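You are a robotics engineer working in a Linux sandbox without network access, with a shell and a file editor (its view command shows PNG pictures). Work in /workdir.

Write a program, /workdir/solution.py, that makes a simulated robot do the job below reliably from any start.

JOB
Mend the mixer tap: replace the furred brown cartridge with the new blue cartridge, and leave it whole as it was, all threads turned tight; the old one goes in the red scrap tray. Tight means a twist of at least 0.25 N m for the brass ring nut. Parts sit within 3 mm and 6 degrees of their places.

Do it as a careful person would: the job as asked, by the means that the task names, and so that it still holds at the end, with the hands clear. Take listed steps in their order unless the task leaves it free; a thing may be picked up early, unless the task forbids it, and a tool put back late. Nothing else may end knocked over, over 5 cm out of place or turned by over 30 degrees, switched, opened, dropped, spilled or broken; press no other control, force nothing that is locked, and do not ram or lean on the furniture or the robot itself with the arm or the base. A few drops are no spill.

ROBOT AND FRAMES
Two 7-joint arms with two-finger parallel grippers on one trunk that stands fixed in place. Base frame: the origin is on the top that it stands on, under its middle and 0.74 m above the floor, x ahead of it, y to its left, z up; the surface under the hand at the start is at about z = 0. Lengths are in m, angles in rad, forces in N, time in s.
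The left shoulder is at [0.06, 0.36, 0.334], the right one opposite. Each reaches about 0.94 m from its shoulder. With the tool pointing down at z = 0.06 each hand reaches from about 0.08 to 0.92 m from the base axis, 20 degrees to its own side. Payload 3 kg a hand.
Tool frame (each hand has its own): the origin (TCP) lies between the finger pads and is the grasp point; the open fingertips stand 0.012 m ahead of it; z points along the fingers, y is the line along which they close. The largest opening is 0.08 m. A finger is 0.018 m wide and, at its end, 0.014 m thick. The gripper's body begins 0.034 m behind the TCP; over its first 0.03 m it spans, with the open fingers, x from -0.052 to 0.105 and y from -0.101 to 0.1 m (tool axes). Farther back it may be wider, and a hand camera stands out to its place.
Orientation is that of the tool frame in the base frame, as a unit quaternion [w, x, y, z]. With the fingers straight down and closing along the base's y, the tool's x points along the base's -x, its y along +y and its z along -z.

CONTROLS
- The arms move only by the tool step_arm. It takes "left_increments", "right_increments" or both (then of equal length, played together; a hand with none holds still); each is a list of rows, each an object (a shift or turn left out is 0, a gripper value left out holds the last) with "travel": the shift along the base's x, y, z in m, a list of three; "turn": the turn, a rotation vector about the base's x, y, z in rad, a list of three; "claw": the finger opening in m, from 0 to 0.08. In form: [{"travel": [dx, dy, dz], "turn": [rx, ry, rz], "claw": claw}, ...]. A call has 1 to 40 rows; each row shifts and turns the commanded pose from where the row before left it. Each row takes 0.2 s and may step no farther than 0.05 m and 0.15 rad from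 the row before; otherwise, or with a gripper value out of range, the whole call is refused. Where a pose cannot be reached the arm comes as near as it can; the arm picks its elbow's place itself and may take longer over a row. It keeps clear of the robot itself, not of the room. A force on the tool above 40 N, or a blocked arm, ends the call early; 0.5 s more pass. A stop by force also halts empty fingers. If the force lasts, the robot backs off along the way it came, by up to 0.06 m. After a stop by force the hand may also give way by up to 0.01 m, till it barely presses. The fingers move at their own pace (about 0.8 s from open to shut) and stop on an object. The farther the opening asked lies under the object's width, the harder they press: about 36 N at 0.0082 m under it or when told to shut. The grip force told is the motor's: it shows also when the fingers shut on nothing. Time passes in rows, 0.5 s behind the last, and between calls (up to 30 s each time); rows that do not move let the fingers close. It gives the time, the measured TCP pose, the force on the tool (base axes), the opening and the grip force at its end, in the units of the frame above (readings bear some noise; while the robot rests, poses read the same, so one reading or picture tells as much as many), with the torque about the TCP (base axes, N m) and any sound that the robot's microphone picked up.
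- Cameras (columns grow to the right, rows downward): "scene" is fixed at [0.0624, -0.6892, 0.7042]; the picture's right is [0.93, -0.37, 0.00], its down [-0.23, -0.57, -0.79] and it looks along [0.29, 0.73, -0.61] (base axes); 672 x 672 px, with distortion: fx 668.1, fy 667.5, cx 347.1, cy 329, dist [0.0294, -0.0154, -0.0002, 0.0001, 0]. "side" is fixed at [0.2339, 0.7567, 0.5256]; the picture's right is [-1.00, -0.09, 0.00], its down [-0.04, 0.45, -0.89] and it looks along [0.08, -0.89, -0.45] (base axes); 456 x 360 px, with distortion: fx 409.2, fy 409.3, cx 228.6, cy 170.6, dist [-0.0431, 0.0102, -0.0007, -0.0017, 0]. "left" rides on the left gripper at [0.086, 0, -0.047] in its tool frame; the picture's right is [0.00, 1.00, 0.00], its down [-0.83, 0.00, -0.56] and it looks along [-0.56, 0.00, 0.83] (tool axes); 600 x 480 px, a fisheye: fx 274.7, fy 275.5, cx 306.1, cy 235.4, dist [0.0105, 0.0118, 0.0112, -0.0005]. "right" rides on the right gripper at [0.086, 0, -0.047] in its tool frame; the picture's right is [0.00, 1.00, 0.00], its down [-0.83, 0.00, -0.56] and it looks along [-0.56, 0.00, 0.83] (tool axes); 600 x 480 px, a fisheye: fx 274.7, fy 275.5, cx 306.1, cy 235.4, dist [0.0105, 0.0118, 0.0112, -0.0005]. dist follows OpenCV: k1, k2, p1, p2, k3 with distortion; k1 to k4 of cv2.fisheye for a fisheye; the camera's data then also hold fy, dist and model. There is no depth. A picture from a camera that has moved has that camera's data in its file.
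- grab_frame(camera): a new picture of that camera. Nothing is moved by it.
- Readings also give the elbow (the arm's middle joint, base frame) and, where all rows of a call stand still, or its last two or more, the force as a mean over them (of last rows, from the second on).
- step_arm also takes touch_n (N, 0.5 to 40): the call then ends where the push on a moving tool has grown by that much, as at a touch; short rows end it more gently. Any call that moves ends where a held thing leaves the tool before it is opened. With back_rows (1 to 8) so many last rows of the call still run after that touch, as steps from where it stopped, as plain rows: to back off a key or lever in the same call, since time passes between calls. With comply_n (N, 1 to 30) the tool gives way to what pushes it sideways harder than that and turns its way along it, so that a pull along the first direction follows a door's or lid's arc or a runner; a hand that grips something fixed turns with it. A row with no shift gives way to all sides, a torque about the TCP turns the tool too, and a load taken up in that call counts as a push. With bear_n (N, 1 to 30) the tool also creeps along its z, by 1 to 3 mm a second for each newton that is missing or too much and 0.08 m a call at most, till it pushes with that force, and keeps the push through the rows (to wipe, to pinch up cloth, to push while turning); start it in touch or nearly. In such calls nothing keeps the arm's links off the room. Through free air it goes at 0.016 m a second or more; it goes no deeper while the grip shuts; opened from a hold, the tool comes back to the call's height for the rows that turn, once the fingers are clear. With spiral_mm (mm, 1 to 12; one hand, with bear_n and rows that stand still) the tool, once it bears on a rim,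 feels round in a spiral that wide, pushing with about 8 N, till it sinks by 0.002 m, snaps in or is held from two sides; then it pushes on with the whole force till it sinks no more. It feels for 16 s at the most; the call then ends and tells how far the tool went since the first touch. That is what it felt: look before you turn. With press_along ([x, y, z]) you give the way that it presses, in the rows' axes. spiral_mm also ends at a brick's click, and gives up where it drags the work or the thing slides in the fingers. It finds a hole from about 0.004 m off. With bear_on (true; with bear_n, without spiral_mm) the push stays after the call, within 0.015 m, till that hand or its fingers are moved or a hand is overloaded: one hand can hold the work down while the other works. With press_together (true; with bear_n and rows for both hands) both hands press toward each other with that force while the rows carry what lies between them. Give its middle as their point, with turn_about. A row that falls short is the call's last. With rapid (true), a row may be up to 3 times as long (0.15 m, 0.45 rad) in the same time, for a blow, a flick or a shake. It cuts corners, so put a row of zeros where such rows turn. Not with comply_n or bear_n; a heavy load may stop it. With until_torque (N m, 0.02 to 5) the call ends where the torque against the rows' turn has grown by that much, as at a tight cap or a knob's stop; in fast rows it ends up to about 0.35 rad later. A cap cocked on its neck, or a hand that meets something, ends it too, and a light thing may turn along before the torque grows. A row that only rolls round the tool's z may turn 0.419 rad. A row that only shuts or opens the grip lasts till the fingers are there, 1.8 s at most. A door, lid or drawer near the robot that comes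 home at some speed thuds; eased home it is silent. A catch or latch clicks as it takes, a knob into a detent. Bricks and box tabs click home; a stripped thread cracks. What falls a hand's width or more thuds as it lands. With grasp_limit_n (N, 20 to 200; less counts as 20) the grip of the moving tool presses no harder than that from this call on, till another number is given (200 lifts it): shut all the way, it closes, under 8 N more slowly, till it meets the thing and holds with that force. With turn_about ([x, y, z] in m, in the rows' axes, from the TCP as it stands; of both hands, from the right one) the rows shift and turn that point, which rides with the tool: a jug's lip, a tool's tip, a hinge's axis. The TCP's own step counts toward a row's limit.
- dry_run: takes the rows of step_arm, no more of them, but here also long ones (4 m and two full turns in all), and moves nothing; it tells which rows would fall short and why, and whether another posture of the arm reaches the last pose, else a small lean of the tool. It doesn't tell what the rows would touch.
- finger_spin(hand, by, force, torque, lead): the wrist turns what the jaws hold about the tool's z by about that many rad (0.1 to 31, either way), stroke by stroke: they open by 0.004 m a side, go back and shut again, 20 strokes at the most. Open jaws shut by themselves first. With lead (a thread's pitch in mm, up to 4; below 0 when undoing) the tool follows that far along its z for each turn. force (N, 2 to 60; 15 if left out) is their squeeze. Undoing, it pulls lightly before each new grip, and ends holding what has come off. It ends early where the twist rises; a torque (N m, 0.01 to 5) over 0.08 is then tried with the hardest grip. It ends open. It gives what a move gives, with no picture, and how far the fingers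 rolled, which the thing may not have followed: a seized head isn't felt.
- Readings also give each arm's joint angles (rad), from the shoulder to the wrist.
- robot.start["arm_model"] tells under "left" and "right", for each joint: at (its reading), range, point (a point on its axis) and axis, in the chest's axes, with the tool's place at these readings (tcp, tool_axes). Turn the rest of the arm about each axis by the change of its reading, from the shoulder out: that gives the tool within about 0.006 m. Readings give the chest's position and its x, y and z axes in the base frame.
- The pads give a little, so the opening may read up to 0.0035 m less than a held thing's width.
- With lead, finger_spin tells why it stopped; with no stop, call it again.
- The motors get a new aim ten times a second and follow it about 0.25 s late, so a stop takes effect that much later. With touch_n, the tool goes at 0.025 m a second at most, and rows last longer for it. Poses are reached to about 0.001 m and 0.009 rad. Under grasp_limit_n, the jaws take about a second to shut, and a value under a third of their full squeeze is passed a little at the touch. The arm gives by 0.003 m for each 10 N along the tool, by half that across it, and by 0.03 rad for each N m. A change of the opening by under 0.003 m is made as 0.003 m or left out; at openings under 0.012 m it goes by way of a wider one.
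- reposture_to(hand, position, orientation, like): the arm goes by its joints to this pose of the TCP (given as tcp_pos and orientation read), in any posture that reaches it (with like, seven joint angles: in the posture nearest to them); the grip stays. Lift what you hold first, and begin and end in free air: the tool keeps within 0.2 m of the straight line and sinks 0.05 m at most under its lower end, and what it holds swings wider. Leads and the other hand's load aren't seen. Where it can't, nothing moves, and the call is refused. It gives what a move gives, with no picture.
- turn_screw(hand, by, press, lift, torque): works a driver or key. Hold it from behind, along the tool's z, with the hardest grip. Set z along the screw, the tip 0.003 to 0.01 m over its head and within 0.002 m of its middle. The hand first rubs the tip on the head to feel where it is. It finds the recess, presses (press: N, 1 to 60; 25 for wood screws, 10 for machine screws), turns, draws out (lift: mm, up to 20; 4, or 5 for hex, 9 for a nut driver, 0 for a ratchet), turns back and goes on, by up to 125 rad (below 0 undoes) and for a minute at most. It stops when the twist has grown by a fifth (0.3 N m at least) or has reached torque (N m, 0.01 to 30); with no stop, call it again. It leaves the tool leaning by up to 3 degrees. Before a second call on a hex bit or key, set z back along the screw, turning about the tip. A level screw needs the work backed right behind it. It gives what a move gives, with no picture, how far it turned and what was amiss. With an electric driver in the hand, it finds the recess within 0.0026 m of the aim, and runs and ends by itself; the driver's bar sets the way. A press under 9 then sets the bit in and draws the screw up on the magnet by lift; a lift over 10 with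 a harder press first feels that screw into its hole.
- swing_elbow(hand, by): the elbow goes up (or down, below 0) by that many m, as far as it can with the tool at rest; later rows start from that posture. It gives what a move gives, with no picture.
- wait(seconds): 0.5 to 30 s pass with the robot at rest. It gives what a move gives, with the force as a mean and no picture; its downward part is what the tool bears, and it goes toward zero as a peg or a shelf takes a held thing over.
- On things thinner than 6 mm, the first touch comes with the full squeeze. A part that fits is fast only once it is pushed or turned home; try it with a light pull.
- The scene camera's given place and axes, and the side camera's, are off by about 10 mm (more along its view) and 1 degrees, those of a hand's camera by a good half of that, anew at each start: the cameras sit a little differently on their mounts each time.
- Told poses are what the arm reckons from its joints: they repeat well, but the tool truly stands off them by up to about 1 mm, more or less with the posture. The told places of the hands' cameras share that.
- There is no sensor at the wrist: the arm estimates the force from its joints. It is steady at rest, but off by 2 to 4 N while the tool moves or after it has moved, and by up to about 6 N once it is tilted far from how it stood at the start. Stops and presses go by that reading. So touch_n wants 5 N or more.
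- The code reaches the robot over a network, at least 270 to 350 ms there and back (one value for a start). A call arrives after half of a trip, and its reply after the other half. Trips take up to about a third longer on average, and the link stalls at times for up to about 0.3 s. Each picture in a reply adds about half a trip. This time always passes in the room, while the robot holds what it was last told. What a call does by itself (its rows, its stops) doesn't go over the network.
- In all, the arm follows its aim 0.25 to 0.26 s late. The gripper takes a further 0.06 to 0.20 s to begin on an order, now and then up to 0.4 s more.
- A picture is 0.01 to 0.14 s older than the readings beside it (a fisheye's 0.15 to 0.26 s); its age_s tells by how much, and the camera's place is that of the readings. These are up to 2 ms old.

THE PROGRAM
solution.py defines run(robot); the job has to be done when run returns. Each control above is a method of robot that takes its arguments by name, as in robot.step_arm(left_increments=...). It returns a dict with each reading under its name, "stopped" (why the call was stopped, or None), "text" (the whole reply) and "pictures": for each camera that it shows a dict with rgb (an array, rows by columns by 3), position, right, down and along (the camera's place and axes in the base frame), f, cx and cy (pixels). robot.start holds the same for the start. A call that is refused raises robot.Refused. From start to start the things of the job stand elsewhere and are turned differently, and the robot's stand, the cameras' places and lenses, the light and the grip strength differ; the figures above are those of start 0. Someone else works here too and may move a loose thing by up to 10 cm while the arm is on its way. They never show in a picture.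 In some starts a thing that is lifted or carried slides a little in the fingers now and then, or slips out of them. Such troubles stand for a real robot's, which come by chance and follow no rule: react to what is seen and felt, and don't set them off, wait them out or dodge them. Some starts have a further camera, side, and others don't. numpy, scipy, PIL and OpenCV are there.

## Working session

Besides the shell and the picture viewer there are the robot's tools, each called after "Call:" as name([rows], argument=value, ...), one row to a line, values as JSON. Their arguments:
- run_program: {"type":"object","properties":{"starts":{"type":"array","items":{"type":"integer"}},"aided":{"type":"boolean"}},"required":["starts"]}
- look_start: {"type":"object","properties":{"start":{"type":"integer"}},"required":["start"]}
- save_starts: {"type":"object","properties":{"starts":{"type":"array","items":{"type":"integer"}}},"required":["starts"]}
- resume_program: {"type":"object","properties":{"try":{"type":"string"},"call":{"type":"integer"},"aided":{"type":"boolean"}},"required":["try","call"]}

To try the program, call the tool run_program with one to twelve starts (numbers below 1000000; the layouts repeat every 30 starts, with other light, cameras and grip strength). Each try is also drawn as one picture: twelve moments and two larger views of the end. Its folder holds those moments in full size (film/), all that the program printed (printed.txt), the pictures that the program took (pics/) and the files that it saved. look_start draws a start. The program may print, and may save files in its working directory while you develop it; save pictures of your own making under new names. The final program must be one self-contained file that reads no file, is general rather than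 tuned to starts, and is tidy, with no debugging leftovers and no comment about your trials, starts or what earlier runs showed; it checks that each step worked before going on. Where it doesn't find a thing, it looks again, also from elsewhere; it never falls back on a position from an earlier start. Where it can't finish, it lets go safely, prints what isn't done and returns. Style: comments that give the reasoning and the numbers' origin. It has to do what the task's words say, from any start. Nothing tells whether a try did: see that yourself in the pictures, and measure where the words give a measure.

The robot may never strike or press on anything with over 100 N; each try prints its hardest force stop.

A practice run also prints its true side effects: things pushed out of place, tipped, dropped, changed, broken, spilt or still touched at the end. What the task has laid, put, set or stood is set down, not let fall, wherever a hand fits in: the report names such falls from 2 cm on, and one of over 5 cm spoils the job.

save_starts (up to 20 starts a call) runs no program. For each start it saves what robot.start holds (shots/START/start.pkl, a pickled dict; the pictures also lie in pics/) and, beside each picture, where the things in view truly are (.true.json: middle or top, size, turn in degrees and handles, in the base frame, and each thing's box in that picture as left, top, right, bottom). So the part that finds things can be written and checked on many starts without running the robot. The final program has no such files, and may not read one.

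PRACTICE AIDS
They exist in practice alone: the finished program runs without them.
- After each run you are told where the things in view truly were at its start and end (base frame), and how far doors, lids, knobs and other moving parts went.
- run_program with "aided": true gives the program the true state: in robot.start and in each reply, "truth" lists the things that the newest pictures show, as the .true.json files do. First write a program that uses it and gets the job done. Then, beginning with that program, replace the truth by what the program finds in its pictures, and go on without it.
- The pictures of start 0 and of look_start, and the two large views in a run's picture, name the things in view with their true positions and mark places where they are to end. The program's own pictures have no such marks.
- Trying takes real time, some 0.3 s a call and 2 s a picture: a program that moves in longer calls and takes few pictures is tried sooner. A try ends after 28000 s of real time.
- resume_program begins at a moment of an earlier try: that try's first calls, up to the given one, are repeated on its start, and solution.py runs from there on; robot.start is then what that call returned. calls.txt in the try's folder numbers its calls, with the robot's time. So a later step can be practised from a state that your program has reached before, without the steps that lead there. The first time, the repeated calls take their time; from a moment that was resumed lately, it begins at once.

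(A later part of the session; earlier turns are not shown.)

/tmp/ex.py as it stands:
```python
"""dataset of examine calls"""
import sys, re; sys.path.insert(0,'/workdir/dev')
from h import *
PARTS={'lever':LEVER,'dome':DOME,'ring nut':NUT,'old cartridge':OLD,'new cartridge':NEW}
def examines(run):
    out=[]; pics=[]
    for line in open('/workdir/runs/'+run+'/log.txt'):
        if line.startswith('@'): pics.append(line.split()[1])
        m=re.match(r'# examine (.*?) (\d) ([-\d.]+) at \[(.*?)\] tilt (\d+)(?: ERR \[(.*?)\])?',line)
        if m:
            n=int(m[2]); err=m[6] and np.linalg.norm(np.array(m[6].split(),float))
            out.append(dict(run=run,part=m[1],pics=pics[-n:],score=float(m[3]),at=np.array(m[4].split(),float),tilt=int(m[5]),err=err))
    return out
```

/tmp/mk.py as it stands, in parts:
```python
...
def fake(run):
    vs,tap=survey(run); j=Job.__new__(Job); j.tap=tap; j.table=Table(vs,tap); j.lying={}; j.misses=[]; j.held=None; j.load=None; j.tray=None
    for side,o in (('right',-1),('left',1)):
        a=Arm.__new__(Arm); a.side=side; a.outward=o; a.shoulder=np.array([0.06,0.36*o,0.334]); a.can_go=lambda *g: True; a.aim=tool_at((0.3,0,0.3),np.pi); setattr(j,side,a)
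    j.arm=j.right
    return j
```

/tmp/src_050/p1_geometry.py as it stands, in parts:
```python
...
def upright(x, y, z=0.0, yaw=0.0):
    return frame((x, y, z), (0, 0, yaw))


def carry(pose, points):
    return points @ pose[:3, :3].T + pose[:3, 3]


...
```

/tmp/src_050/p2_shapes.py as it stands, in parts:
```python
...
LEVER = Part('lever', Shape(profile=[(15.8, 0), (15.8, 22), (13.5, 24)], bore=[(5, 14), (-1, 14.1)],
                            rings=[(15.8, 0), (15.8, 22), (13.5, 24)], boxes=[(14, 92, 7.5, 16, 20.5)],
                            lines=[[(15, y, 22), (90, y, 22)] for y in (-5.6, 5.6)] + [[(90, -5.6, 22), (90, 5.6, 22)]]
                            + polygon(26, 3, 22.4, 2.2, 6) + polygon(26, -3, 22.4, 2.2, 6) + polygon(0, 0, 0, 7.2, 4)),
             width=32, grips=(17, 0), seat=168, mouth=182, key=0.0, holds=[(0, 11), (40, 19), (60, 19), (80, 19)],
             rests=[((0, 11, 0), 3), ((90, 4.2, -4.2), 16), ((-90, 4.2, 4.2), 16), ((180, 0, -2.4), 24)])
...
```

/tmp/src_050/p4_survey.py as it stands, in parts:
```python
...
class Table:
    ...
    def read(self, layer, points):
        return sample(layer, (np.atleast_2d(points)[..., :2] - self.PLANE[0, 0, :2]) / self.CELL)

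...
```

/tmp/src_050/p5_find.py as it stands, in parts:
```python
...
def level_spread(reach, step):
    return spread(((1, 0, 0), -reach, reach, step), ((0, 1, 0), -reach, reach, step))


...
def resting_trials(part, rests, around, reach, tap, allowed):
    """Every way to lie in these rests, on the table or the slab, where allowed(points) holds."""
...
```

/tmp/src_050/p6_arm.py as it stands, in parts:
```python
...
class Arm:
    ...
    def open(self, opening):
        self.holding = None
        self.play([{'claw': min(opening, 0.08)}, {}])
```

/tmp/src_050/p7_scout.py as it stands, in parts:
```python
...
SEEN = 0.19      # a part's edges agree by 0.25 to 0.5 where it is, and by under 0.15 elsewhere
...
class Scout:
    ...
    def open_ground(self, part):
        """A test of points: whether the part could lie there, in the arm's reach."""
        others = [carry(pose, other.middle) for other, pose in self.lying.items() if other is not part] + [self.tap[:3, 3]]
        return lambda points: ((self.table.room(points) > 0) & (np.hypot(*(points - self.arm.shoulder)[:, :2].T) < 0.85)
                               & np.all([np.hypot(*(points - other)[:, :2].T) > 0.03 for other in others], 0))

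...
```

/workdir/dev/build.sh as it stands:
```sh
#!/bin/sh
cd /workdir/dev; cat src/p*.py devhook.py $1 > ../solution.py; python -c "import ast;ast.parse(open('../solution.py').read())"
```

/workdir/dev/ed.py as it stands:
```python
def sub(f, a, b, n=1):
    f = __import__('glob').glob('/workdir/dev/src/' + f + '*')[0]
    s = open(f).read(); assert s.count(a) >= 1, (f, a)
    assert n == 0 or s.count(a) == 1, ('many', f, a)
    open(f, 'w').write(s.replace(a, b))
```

```bash
cd /workdir/dev; python - <<'EOF'
from ed import sub
sub('p7', """            odd_trials = resting_trials(part, part.leans, spot, 0, self.tap, self.open_ground(part))
        if agreement < 1.5 * SEEN:
""", """            odd_trials = resting_trials(part, part.leans, spot, 0, self.tap, self.open_ground(part))
            if self.was_at(part, spot):  # it may still be propped up as it was
                odd_trials = itertools.chain(odd_trials, [(self.lying[part], level_spread(8, 1))])
        if agreement < 1.5 * SEEN:
""")
sub('p7', """    def examine(self, part, spot):""", """    def was_at(self, part, spot):
        return part in self.lying and np.linalg.norm(carry(self.lying[part], part.middle) - spot) < 0.01

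    def examine(self, part, spot):""")
sub('p7', """                return
        for _ in range(2):
""", """                return
        elif near[2] < 0.1 and self.was_at(part, near) and self.examine(part, near):
            return
        for _ in range(2):
""")
EOF
cat /tmp/mk.py | head -40; ls /workdir/runs/050_start184/*.pkl | sed -n 28,42p
```

```text
exec(open('/tmp/ex.py').read())
sys.path.insert(0,'/tmp')
src=open('/tmp/map1.py').read().split("if __name__")[0].split('from h import *')[1]; exec(src)
def log(*a,**k): pass
def fake(run):
    vs,tap=survey(run); j=Job.__new__(Job); j.tap=tap; j.table=Table(vs,tap); j.lying={}; j.misses=[]; j.held=None; j.load=None; j.tray=None
    for side,o in (('right',-1),('left',1)):
        a=Arm.__new__(Arm); a.side=side; a.outward=o; a.shoulder=np.array([0.06,0.36*o,0.334]); a.can_go=lambda *g: True; a.aim=tool_at((0.3,0,0.3),np.pi); setattr(j,side,a)
    j.arm=j.right
    return j
/workdir/runs/050_start184/027_examine-look_round_lever.pkl
/workdir/runs/050_start184/028_examine-look_round_lever.pkl
/workdir/runs/050_start184/029_examine-look_round_lever.pkl
/workdir/runs/050_start184/030_examine-look_round_lever.pkl
/workdir/runs/050_start184/031_examine-look_round_lever.pkl
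/workdir/runs/050_start184/032_examine-look_round_lever.pkl
/workdir/runs/050_start184/033_pick_up-come_up_to_lever.pkl
/workdir/runs/050_start184/034_found_round-look_over_lever.pkl
/workdir/runs/050_start184/035_examine-look_round_lever.pkl
/workdir/runs/050_start184/036_examine-look_round_lever.pkl
/workdir/runs/050_start184/037_examine-look_round_lever.pkl
/workdir/runs/050_start184/038_examine-look_round_lever.pkl
/workdir/runs/050_start184/039_found_round-look_over_lever.pkl
/workdir/runs/050_start184/040_examine-look_round_lever.pkl
/workdir/runs/050_start184/041_examine-look_round_lever.pkl
```

```bash
cd /workdir/dev; cat h.py | head -40; cat /tmp/ex.py | head -20
```

```text
"""dev helpers: load the sources and saved pictures"""
import pickle, glob, sys, os
SRC = os.path.dirname(os.path.abspath(__file__)) + '/src/'
for f in sorted(glob.glob(SRC + 'p*.py')): exec(compile(open(f).read(), f, 'exec'))
np.set_printoptions(suppress=True, linewidth=200, precision=4)
def load(f, mount, hand='right'):
    d = pickle.load(open(f, 'rb'))
    hand = d.get('hand', hand)
    v = View(d['pic'], d[hand + '_tcp_pos'], d[hand + '_width'], mount)
    v.truth = {t['name']: t for t in d['truth'] or []}; v.name = os.path.basename(f)[:-4]; v.d = d
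    return v
def draw(v, items, scale=4, pad=15, box=None, text=''):
    px = [v.outline(*it)[1] for it in items]
    allp = np.vstack(px)
    if box is None:
        c = (allp.min(0) + allp.max(0)) / 2; r = (allp.max(0) - allp.min(0)).max() / 2 + pad
    else: c, r = np.array(box[:2]), box[2]
    S = scale if scale > 20 else 600
    k = S / (2 * r)
    M = np.array([[k, 0, S / 2 - k * c[0]], [0, k, S / 2 - k * c[1]]])
    im = cv2.warpAffine(np.clip(v.rgb * min(2.5, 110 / v.rgb.mean()), 0, 255).astype(np.uint8)[:, :, ::-1], M, (S, S), flags=cv2.INTER_CUBIC)
    for p, col in zip(px, [(0, 255, 0), (255, 255, 0), (255, 0, 255), (0, 255, 255)] * 3):
        for q in p @ M[:, :2].T + M[:, 2]: cv2.circle(im, tuple(np.round(q * 4).astype(int)), 5, col, -1, cv2.LINE_AA, 2)
    cv2.putText(im, v.name + ' ' + text, (3, 14), 0, 0.5, (0, 255, 255), 1)
    return im
def sheet(ims, cols=3, out='/tmp/a.png'):
    h = max(i.shape[0] for i in ims); w = max(i.shape[1] for i in ims)
    M = np.zeros((-(-len(ims) // cols) * h, cols * w, 3), np.uint8)
    for k, im in enumerate(ims): M[k // cols * h:k // cols * h + im.shape[0], k % cols * w:k % cols * w + im.shape[1]] = im
    cv2.imwrite(out, M)
def log(*a): print('  #', *a)
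TN = {LEVER: 'chrome lever', DOME: 'chrome dome', NUT: 'brass ring nut', OLD: 'furred brown cartridge', NEW: 'blue cartridge'}
def ld(f):
    if not f.startswith('/'): f = sorted(glob.glob('/workdir/runs/' + f + '*.pkl'))[0]
    m = pickle.load(open(f, 'rb'))['mount']
    if int(f.split('/')[-2][:3]) <= 18: m[:3] += CAMERA[:3, :3].T @ (0, 0, -0.002)
    v = load(f, m); v.name = f.split('/')[-2].replace('start', '') + ' ' + v.name[:3]; v.file = f
    return v
def true_pose(v, part):
    t = v.truth.get(TN[part])
"""dataset of examine calls"""
import sys, re; sys.path.insert(0,'/workdir/dev')
from h import *
PARTS={'lever':LEVER,'dome':DOME,'ring nut':NUT,'old cartridge':OLD,'new cartridge':NEW}
def examines(run):
    out=[]; pics=[]
    for line in open('/workdir/runs/'+run+'/log.txt'):
        if line.startswith('@'): pics.append(line.split()[1])
        m=re.match(r'# examine (.*?) (\d) ([-\d.]+) at \[(.*?)\] tilt (\d+)(?: ERR \[(.*?)\])?',line)
        if m:
            n=int(m[2]); err=m[6] and np.linalg.norm(np.array(m[6].split(),float))
            out.append(dict(run=run,part=m[1],pics=pics[-n:],score=float(m[3]),at=np.array(m[4].split(),float),tilt=int(m[5]),err=err))
    return out
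```

```bash
cd /workdir/dev; cat > /tmp/t9.py <<'EOF'
exec(open('/tmp/mk.py').read())
j=fake('050_start184')
def log(*a,**k): print('#',*a)
j.lying[LEVER]=upright(0.5,0,0.3,0)
j.look_round=lambda spot:[ld('050_start184/%03d'%k) for k in (29,30,31,32)]
print(j.examine(LEVER,np.array([0.434,0.049,0.044])), carry(j.lying[LEVER],LEVER.middle))
j.look_round=lambda spot:[ld('050_start184/%03d'%k) for k in (35,36,37,38)]
print(j.examine(LEVER,carry(j.lying[LEVER],LEVER.middle)), carry(j.lying[LEVER],LEVER.middle))
EOF
time python /tmp/t9.py; sh build.sh d5.py
```

```text
  # candidates lever [(0.05, [0.413, 0.016, 0.04]), (0.05, [0.429, 0.031, 0.047]), (0.03, [0.419, 0.027, 0.046]), (0.05, [0.434, 0.072, 0.039])]Traceback (most recent call last):
  File "/tmp/t9.py", line 6, in <module>
    print(j.examine(LEVER,np.array([0.434,0.049,0.044])), carry(j.lying[LEVER],LEVER.middle))
          ~~~~~~~~~^^^^^^^^^^^^^^^^^^^^^^^^^^^^^^^^^^^^^
  File "/workdir/dev/src/p7_scout.py", line 330, in examine
    log('odd', round(agreement, 2), round(odd[1], 2), pose=odd[0], part=part)
    ~~~^^^^^^^^^^^^^^^^^^^^^^^^^^^^^^^^^^^^^^^^^^^^^^^^^^^^^^^^^^^^^^^^^^^^^^
TypeError: log() got an unexpected keyword argument 'pose'

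real	1m10.771s
user	1m55.046s
sys	0m0.607s
```

Call:
run_program(starts=[186,187,188,189,190,191,192,193,194,195,196,197], aided=true)

```text
start 186: the program ran to its end; ended at 628 s after 363 calls; force stops 0; side effects: none; picture: runs/051_start186/film.png
truly, at the start (base frame, m): spare mixer tap middle [0.271, -0.087, 0.069], turned -104.0 degrees; blue cartridge middle [0.246, 0.125, 0.039], turned -90.0 degrees; chrome dome middle [0.284, -0.034, 0.143], turned -104.0 degrees; chrome lever middle [0.275, -0.071, 0.18], turned -104.0 degrees; tap scrap top [0.317, -0.309, 0.004], turned -93.0 degrees; mixer tap leaflet middle [0.517, 0.1, 0.133], turned -87.0 degrees
truly, at the end (base frame, m): spare mixer tap middle [0.271, -0.087, 0.069], turned -104.0 degrees; blue cartridge middle [0.282, -0.034, 0.147], turned -104.0 degrees; chrome dome middle [0.284, -0.034, 0.143], turned -80.0 degrees; chrome lever middle [0.275, -0.071, 0.18], turned -104.0 degrees; furred brown cartridge middle [0.318, -0.311, 0.039], turned 31.0 degrees; tap scrap top [0.317, -0.309, 0.004], turned -93.0 degrees; red scrap tray middle [0.317, -0.309, 0.013], turned -93.0 degrees
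The tap is mended.

start 187: the program ran to its end; ended at 1281 s after 668 calls; force stops 0; side effects: none; picture: runs/051_start187/film.png
truly, at the start (base frame, m): spare mixer tap middle [0.302, -0.021, 0.069], turned -80.0 degrees; blue cartridge middle [0.346, 0.225, 0.039], turned -90.0 degrees; chrome dome middle [0.293, 0.033, 0.143], turned -80.0 degrees; chrome lever middle [0.3, -0.005, 0.18], turned -80.0 degrees; tap scrap top [0.331, -0.267, 0.004], turned -90.0 degrees; mixer tap leaflet middle [0.609, 0.216, 0.133], turned -86.0 degrees; white spares tray middle [0.348, 0.225, 0.007], turned -90.0 degrees
truly, at the end (base frame, m): spare mixer tap middle [0.303, -0.021, 0.069], turned -80.0 degrees; blue cartridge middle [0.292, 0.032, 0.147], turned -80.0 degrees; chrome dome middle [0.293, 0.033, 0.143], turned -80.0 degrees; chrome lever middle [0.3, -0.005, 0.18], turned -80.0 degrees; furred brown cartridge middle [0.331, -0.269, 0.039], turned -60.0 degrees; tap scrap top [0.331, -0.267, 0.004], turned -90.0 degrees; red scrap tray middle [0.331, -0.267, 0.013], turned -90.0 degrees; folded teal t-shirt middle [0.183, 0.771, 0.03], turned -89.0 degrees; folded teal t-shirt middle [0.189, 0.776, 0.01], turned -91.0 degrees
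Setback: the part slipped out of the fingers.
Setback: the part slipped out of the fingers.
Setback: the part slipped out of the fingers.
Setback: the part slipped out of the fingers.
The tap is mended.

start 188: the program ran to its end; ended at 647 s after 368 calls; force stops 0; side effects: none; picture: runs/051_start188/film.png
truly, at the start (base frame, m): spare mixer tap middle [0.288, -0.1, 0.069], turned -120.0 degrees; blue cartridge middle [0.346, 0.125, 0.039], turned -90.0 degrees; chrome dome middle [0.315, -0.052, 0.143], turned -120.0 degrees; chrome lever middle [0.296, -0.085, 0.18], turned -120.0 degrees; tap scrap top [0.363, -0.351, 0.004], turned -105.0 degrees; mixer tap leaflet middle [0.581, 0.127, 0.133], turned -97.0 degrees; white spares tray middle [0.348, 0.125, 0.007], turned -90.0 degrees; red scrap tray middle [0.363, -0.351, 0.013], turned -105.0 degrees
truly, at the end (base frame, m): spare mixer tap middle [0.288, -0.099, 0.069], turned -120.0 degrees; blue cartridge middle [0.314, -0.051, 0.147], turned -119.0 degrees; chrome dome middle [0.315, -0.052, 0.143], turned -89.0 degrees; chrome lever middle [0.296, -0.085, 0.18], turned -120.0 degrees; furred brown cartridge middle [0.365, -0.353, 0.039], turned 31.0 degrees; tap scrap top [0.363, -0.351, 0.004], turned -105.0 degrees; red scrap tray middle [0.363, -0.351, 0.013], turned -105.0 degrees; folded teal t-shirt middle [0.183, 0.671, 0.03], turned -89.0 degrees
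The tap is mended.

start 189: the program ran to its end; ended at 726 s after 408 calls; force stops 0; side effects: none; picture: runs/051_start189/film.png
truly, at the start (base frame, m): spare mixer tap middle [0.32, -0.027, 0.069], turned -93.0 degrees; blue cartridge middle [0.346, 0.225, 0.039], turned -90.0 degrees; chrome dome middle [0.323, 0.027, 0.143], turned -93.0 degrees; chrome lever middle [0.321, -0.01, 0.18], turned -93.0 degrees; tap scrap top [0.332, -0.267, 0.004], turned -70.0 degrees; mixer tap leaflet middle [0.594, 0.229, 0.133], turned -93.0 degrees; white spares tray middle [0.348, 0.225, 0.007], turned -90.0 degrees; red scrap tray middle [0.332, -0.267, 0.013], turned -70.0 degrees
truly, at the end (base frame, m): spare mixer tap middle [0.32, -0.027, 0.069], turned -93.0 degrees; blue cartridge middle [0.322, 0.028, 0.147], turned -93.0 degrees; chrome dome middle [0.323, 0.028, 0.143], turned -80.0 degrees; chrome lever middle [0.321, -0.01, 0.18], turned -93.0 degrees; furred brown cartridge middle [0.331, -0.268, 0.039], turned -89.0 degrees; tap scrap top [0.332, -0.267, 0.004], turned -70.0 degrees; red scrap tray middle [0.332, -0.267, 0.013], turned -70.0 degrees; folded teal t-shirt middle [0.183, 0.771, 0.03], turned -89.0 degrees; folded teal t-shirt middle [0.189, 0.776, 0.01], turned -91.0 degrees
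Setback: the ring nut is no longer where it was.
The tap is mended.

start 190: the program ran to its end; ended at 732 s after 442 calls; force stops 0; side effects: none; picture: runs/051_start190/film.png
truly, at the start (base frame, m): spare mixer tap middle [0.249, -0.044, 0.069], turned -135.0 degrees; blue cartridge middle [0.296, 0.175, 0.039], turned -90.0 degrees; chrome dome middle [0.288, -0.005, 0.143], turned -135.0 degrees; chrome lever middle [0.261, -0.032, 0.18], turned -135.0 degrees; tap scrap top [0.334, -0.28, 0.004], turned -77.0 degrees; mixer tap leaflet middle [0.55, 0.148, 0.133], turned -82.0 degrees; red scrap tray middle [0.334, -0.28, 0.013], turned -77.0 degrees
truly, at the end (base frame, m): spare mixer tap middle [0.249, -0.044, 0.069], turned -135.0 degrees; blue cartridge middle [0.286, -0.004, 0.147], turned -135.0 degrees; chrome dome middle [0.288, -0.005, 0.143], turned -82.0 degrees; chrome lever middle [0.261, -0.032, 0.18], turned -136.0 degrees; furred brown cartridge middle [0.334, -0.282, 0.039], turned 0.0 degrees; tap scrap top [0.334, -0.28, 0.004], turned -77.0 degrees; red scrap tray middle [0.334, -0.28, 0.013], turned -77.0 degrees; folded teal t-shirt middle [0.133, 0.721, 0.03], turned -89.0 degrees; folded teal t-shirt middle [0.139, 0.726, 0.01], turned -91.0 degrees
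Setback: the part slipped out of the fingers.
Setback: the part slipped out of the fingers.
The tap is mended.

start 191: the program ran to its end; ended at 636 s after 371 calls; force stops 0; side effects: none; picture: runs/051_start191/film.png
truly, at the start (base frame, m): spare mixer tap middle [0.427, -0.03, 0.069], turned -91.0 degrees; blue cartridge middle [0.346, 0.225, 0.039], turned -90.0 degrees; chrome dome middle [0.427, 0.025, 0.143], turned -91.0 degrees; chrome lever middle [0.427, -0.013, 0.18], turned -91.0 degrees; tap scrap top [0.368, -0.266, 0.004], turned -97.0 degrees; mixer tap leaflet middle [0.633, 0.194, 0.133], turned -89.0 degrees; red scrap tray middle [0.368, -0.266, 0.013], turned -97.0 degrees
truly, at the end (base frame, m): spare mixer tap middle [0.427, -0.03, 0.069], turned -91.0 degrees; blue cartridge middle [0.426, 0.025, 0.147], turned -91.0 degrees; chrome dome middle [0.427, 0.025, 0.143], turned -89.0 degrees; chrome lever middle [0.427, -0.014, 0.18], turned -90.0 degrees; furred brown cartridge middle [0.367, -0.268, 0.039], turned -60.0 degrees; tap scrap top [0.368, -0.266, 0.004], turned -97.0 degrees; red scrap tray middle [0.368, -0.266, 0.013], turned -97.0 degrees; folded teal t-shirt middle [0.183, 0.771, 0.03], turned -89.0 degrees; folded teal t-shirt middle [0.189, 0.776, 0.01], turned -91.0 degrees
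The tap is mended.

start 192: the program ran to its end; ended at 627 s after 371 calls; force stops 0; side effects: none; picture: runs/051_start192/film.png
truly, at the start (base frame, m): spare mixer tap middle [0.314, -0.066, 0.069], turned -90.0 degrees; blue cartridge middle [0.296, 0.175, 0.039], turned -90.0 degrees; chrome dome middle [0.314, -0.011, 0.143], turned -90.0 degrees; chrome lever middle [0.314, -0.049, 0.18], turned -90.0 degrees; tap scrap top [0.291, -0.282, 0.004], turned -98.0 degrees; mixer tap leaflet middle [0.532, 0.135, 0.133], turned -91.0 degrees
truly, at the end (base frame, m): spare mixer tap middle [0.314, -0.066, 0.069], turned -90.0 degrees; blue cartridge middle [0.313, -0.011, 0.147], turned -90.0 degrees; chrome dome middle [0.314, -0.011, 0.143], turned -82.0 degrees; chrome lever middle [0.314, -0.049, 0.18], turned -90.0 degrees; furred brown cartridge middle [0.29, -0.283, 0.039], turned -91.0 degrees; tap scrap top [0.291, -0.282, 0.004], turned -98.0 degrees; red scrap tray middle [0.291, -0.282, 0.013], turned -98.0 degrees; folded teal t-shirt middle [0.133, 0.721, 0.03], turned -89.0 degrees
The tap is mended.

start 193: the program ran to its end; ended at 592 s after 360 calls; force stops 0; side effects: none; picture: runs/051_start193/film.png
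truly, at the start (base frame, m): spare mixer tap middle [0.333, 0.005, 0.069], turned -137.0 degrees; blue cartridge middle [0.346, 0.275, 0.039], turned -90.0 degrees; chrome dome middle [0.373, 0.042, 0.143], turned -137.0 degrees; chrome lever middle [0.345, 0.017, 0.18], turned -137.0 degrees; tap scrap top [0.343, -0.238, 0.004], turned -86.0 degrees; mixer tap leaflet middle [0.608, 0.241, 0.133], turned -88.0 degrees; white spares tray middle [0.348, 0.275, 0.007], turned -90.0 degrees
truly, at the end (base frame, m): spare mixer tap middle [0.333, 0.005, 0.069], turned -137.0 degrees; blue cartridge middle [0.371, 0.044, 0.147], turned -137.0 degrees; chrome dome middle [0.373, 0.043, 0.143], turned -82.0 degrees; chrome lever middle [0.345, 0.017, 0.18], turned -137.0 degrees; furred brown cartridge middle [0.345, -0.239, 0.039], turned -3.0 degrees; tap scrap top [0.343, -0.238, 0.004], turned -87.0 degrees; red scrap tray middle [0.343, -0.238, 0.013], turned -87.0 degrees; folded teal t-shirt middle [0.183, 0.821, 0.03], turned -89.0 degrees; folded teal t-shirt middle [0.189, 0.826, 0.01], turned -91.0 degrees
The tap is mended.

start 194: the program ran to its end; ended at 619 s after 363 calls; force stops 0; side effects: none; picture: runs/051_start194/film.png
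truly, at the start (base frame, m): spare mixer tap middle [0.232, 0.066, 0.069], turned -100.0 degrees; blue cartridge middle [0.296, 0.275, 0.039], turned -90.0 degrees; chrome dome middle [0.242, 0.12, 0.143], turned -100.0 degrees; chrome lever middle [0.235, 0.083, 0.18], turned -100.0 degrees; tap scrap top [0.302, -0.202, 0.004], turned -83.0 degrees; mixer tap leaflet middle [0.556, 0.226, 0.133], turned -97.0 degrees; white spares tray middle [0.298, 0.275, 0.007], turned -90.0 degrees
truly, at the end (base frame, m): spare mixer tap middle [0.232, 0.066, 0.069], turned -100.0 degrees; blue cartridge middle [0.24, 0.12, 0.147], turned -100.0 degrees; chrome dome middle [0.242, 0.12, 0.143], turned -72.0 degrees; chrome lever middle [0.235, 0.083, 0.18], turned -99.0 degrees; furred brown cartridge middle [0.304, -0.204, 0.039], turned 31.0 degrees; tap scrap top [0.302, -0.202, 0.004], turned -83.0 degrees; red scrap tray middle [0.302, -0.202, 0.013], turned -83.0 degrees; folded teal t-shirt middle [0.133, 0.821, 0.03], turned -89.0 degrees; folded teal t-shirt middle [0.139, 0.826, 0.01], turned -91.0 degrees
The tap is mended.

start 195: the program ran to its end; ended at 646 s after 370 calls; force stops 0; side effects: none; picture: runs/051_start195/film.png
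truly, at the start (base frame, m): spare mixer tap middle [0.319, -0.11, 0.069], turned -123.0 degrees; blue cartridge middle [0.296, 0.125, 0.039], turned -90.0 degrees; chrome dome middle [0.349, -0.064, 0.143], turned -123.0 degrees; chrome lever middle [0.328, -0.096, 0.18], turned -123.0 degrees; tap scrap top [0.31, -0.406, 0.004], turned -92.0 degrees; mixer tap leaflet middle [0.58, 0.058, 0.133], turned -89.0 degrees
truly, at the end (base frame, m): spare mixer tap middle [0.319, -0.11, 0.069], turned -123.0 degrees; blue cartridge middle [0.348, -0.063, 0.147], turned -123.0 degrees; chrome dome middle [0.349, -0.064, 0.143], turned -90.0 degrees; chrome lever middle [0.328, -0.095, 0.18], turned -123.0 degrees; furred brown cartridge middle [0.31, -0.406, 0.039], turned 31.0 degrees; tap scrap top [0.31, -0.406, 0.004], turned -92.0 degrees; red scrap tray middle [0.31, -0.406, 0.013], turned -92.0 degrees
The tap is mended.

start 196: the program ran to its end; ended at 680 s after 401 calls; force stops 0; side effects: none; picture: runs/051_start196/film.png
truly, at the start (base frame, m): spare mixer tap middle [0.25, 0.092, 0.069], turned -79.0 degrees; blue cartridge middle [0.346, 0.325, 0.039], turned -90.0 degrees; chrome dome middle [0.239, 0.146, 0.143], turned -79.0 degrees; chrome lever middle [0.247, 0.109, 0.18], turned -79.0 degrees; tap scrap top [0.363, -0.2, 0.004], turned -112.0 degrees; mixer tap leaflet middle [0.608, 0.272, 0.133], turned -85.0 degrees; white spares tray middle [0.348, 0.325, 0.007], turned -90.0 degrees
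truly, at the end (base frame, m): spare mixer tap middle [0.25, 0.092, 0.069], turned -79.0 degrees; blue cartridge middle [0.237, 0.146, 0.147], turned -79.0 degrees; chrome dome middle [0.239, 0.146, 0.143], turned -68.0 degrees; chrome lever middle [0.246, 0.109, 0.18], turned -79.0 degrees; furred brown cartridge middle [0.361, -0.2, 0.039], turned -89.0 degrees; tap scrap top [0.363, -0.2, 0.004], turned -112.0 degrees; red scrap tray middle [0.363, -0.2, 0.013], turned -112.0 degrees; folded teal t-shirt middle [0.183, 0.871, 0.03], turned -89.0 degrees; folded teal t-shirt middle [0.189, 0.876, 0.01], turned -91.0 degrees
Setback: the part slipped out of the fingers.
The tap is mended.

start 197: the program ran to its end; ended at 620 s after 369 calls; force stops 0; side effects: none; picture: runs/051_start197/film.png
truly, at the start (base frame, m): spare mixer tap middle [0.272, -0.124, 0.069], turned -16.0 degrees; blue cartridge middle [0.296, 0.125, 0.039], turned -90.0 degrees; chrome dome middle [0.22, -0.11, 0.143], turned -16.0 degrees; chrome lever middle [0.256, -0.12, 0.18], turned -16.0 degrees; tap scrap top [0.349, -0.412, 0.004], turned -117.0 degrees; mixer tap leaflet middle [0.551, 0.093, 0.133], turned -84.0 degrees
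truly, at the end (base frame, m): spare mixer tap middle [0.272, -0.124, 0.069], turned -16.0 degrees; blue cartridge middle [0.219, -0.112, 0.147], turned -16.0 degrees; chrome dome middle [0.22, -0.11, 0.143], turned -84.0 degrees; chrome lever middle [0.256, -0.12, 0.18], turned -15.0 degrees; furred brown cartridge middle [0.349, -0.413, 0.039], turned -31.0 degrees; tap scrap top [0.349, -0.412, 0.004], turned -117.0 degrees; red scrap tray middle [0.349, -0.412, 0.013], turned -117.0 degrees
The tap is mended.
```

```bash
cd /workdir/dev; sed -i "s/def log(\*a): print/def log(*a, **k): print/" h.py; python /tmp/t9.py; grep -c unwound /workdir/runs/051_*/log.txt | tr '\n' ' '; grep -h "unwound" /workdir/runs/051_*/log.txt | head -30; grep -l "BUG\|leant" /workdir/runs/051_*/log.txt; grep -h "# twist" /workdir/runs/051_*/log.txt | cut -c1-200
```

```text
  # candidates lever [(0.05, [0.413, 0.016, 0.04]), (0.05, [0.429, 0.031, 0.047]), (0.03, [0.419, 0.027, 0.046]), (0.05, [0.434, 0.072, 0.039])]
  # odd 0.05 0.22
  # examine lever 4 0.22
True [0.4088 0.0127 0.0685]
  # candidates lever [(0.06, [0.411, 0.016, 0.041]), (0.01, [0.412, 0.042, 0.04]), (0.04, [0.406, 0.037, 0.042]), (0.03, [0.426, 0.029, 0.043])]
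  # odd 0.06 0.17
  # examine lever 4 0.17
False [0.4088 0.0127 0.0685]
/workdir/runs/051_start186/log.txt:1 /workdir/runs/051_start187/log.txt:4 /workdir/runs/051_start188/log.txt:1 /workdir/runs/051_start189/log.txt:1 /workdir/runs/051_start190/log.txt:1 /workdir/runs/051_start191/log.txt:1 /workdir/runs/051_start192/log.txt:1 /workdir/runs/051_start193/log.txt:1 /workdir/runs/051_start194/log.txt:0 /workdir/runs/051_start195/log.txt:1 /workdir/runs/051_start196/log.txt:1 /workdir/runs/051_start197/log.txt:1 # unwound [ 0.97 -0.26  0.02  2.13  0.01  1.27 -0.79]
# unwound [ 0.98 -0.26  0.02  2.12  0.    1.28 -0.79]
# unwound [ 0.97 -0.27  0.02  2.14  0.01  1.26 -0.79]
# unwound [ 0.97 -0.26  0.02  2.12  0.    1.28 -0.78]
# unwound [ 0.98 -0.26  0.02  2.13 -0.    1.27 -0.78]
# unwound [ 0.97 -0.26  0.02  2.13  0.01  1.27 -0.79]
# unwound [ 0.98 -0.26  0.02  2.13  0.01  1.27 -0.79]
# unwound [ 0.97 -0.26  0.02  2.13  0.01  1.28 -0.79]
# unwound [ 0.97 -0.26  0.02  2.13  0.01  1.28 -0.8 ]
# unwound [ 0.97 -0.27  0.02  2.13  0.    1.27 -0.79]
# unwound [ 0.97 -0.26  0.02  2.13  0.01  1.28 -0.79]
# unwound [ 0.97 -0.26  0.02  2.13  0.01  1.27 -0.79]
# unwound [ 0.96 -0.26  0.03  2.13  0.01  1.28 -0.79]
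# unwound [ 0.97 -0.26  0.02  2.13  0.01  1.27 -0.79]
# twist [-0.02 -0.01  0.03  0.01  0.07] [0.12 0.15 0.24 0.33 0.48 0.63 0.69 0.81 0.7  0.71 0.5  0.41]
# twist [ 0.1   0.1   0.05  0.   -0.03] [0.06 0.12 0.11 0.01 0.09 0.39 0.56 0.33 0.72 0.62 0.4  0.17]
# twist [ 0.04  0.08  0.08  0.05 -0.05] [0.   0.23 0.33 0.49 0.19 0.52 0.71 0.96 1.02 0.89 0.68 0.43]
# twist [ 0.   -0.05 -0.06 -0.13 -0.13] [-0.08 -0.1  -0.03  0.09  0.04  0.43  0.41  0.38  0.56  0.54  0.25  0.36]
# twist [ 0.09  0.12  0.14 -0.06  0.09] [0.03 0.13 0.24 0.38 0.35 0.33 0.66 0.54 0.48 0.58 0.36 0.36]
# twist [-0.25 -0.22 -0.28 -0.23 -0.1 ] [ 0.12 -0.09  0.02 -0.05  0.05  0.38  0.5   0.65  0.35  0.63  0.49  0.41]
# twist [ 0.06  0.05 -0.08  0.05  0.02] [0.37 0.34 0.43 0.55 0.53 0.71 0.59 0.44 0.16 0.16 0.77 0.69]
# twist [-0.17 -0.16 -0.12 -0.11 -0.03] [-0.26 -0.12  0.12  0.13  0.06  0.08  0.32  0.6   0.75  0.69  0.53  0.08]
# twist [-0.05  0.16  0.03  0.04  0.21] [0.23 0.35 0.2  0.32 0.4  0.71 0.69 0.6  0.96 1.08 0.78 0.89]
# twist [-0.04  0.06  0.   -0.18 -0.06] [-0.09  0.25  0.43  0.51  0.62  0.18  0.81  0.75  0.91  0.89  0.61  0.28]
# twist [-0.1   0.07 -0.1  -0.13 -0.07] [0.04 0.12 0.33 0.22 0.29 0.45 0.14 0.63 0.86 0.5  0.42 0.22]
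# twist [0.11 0.1  0.07 0.07 0.05] [0.16 0.14 0.27 0.32 0.44 0.39 0.83 0.67 0.29 0.46 0.18 0.05]
```

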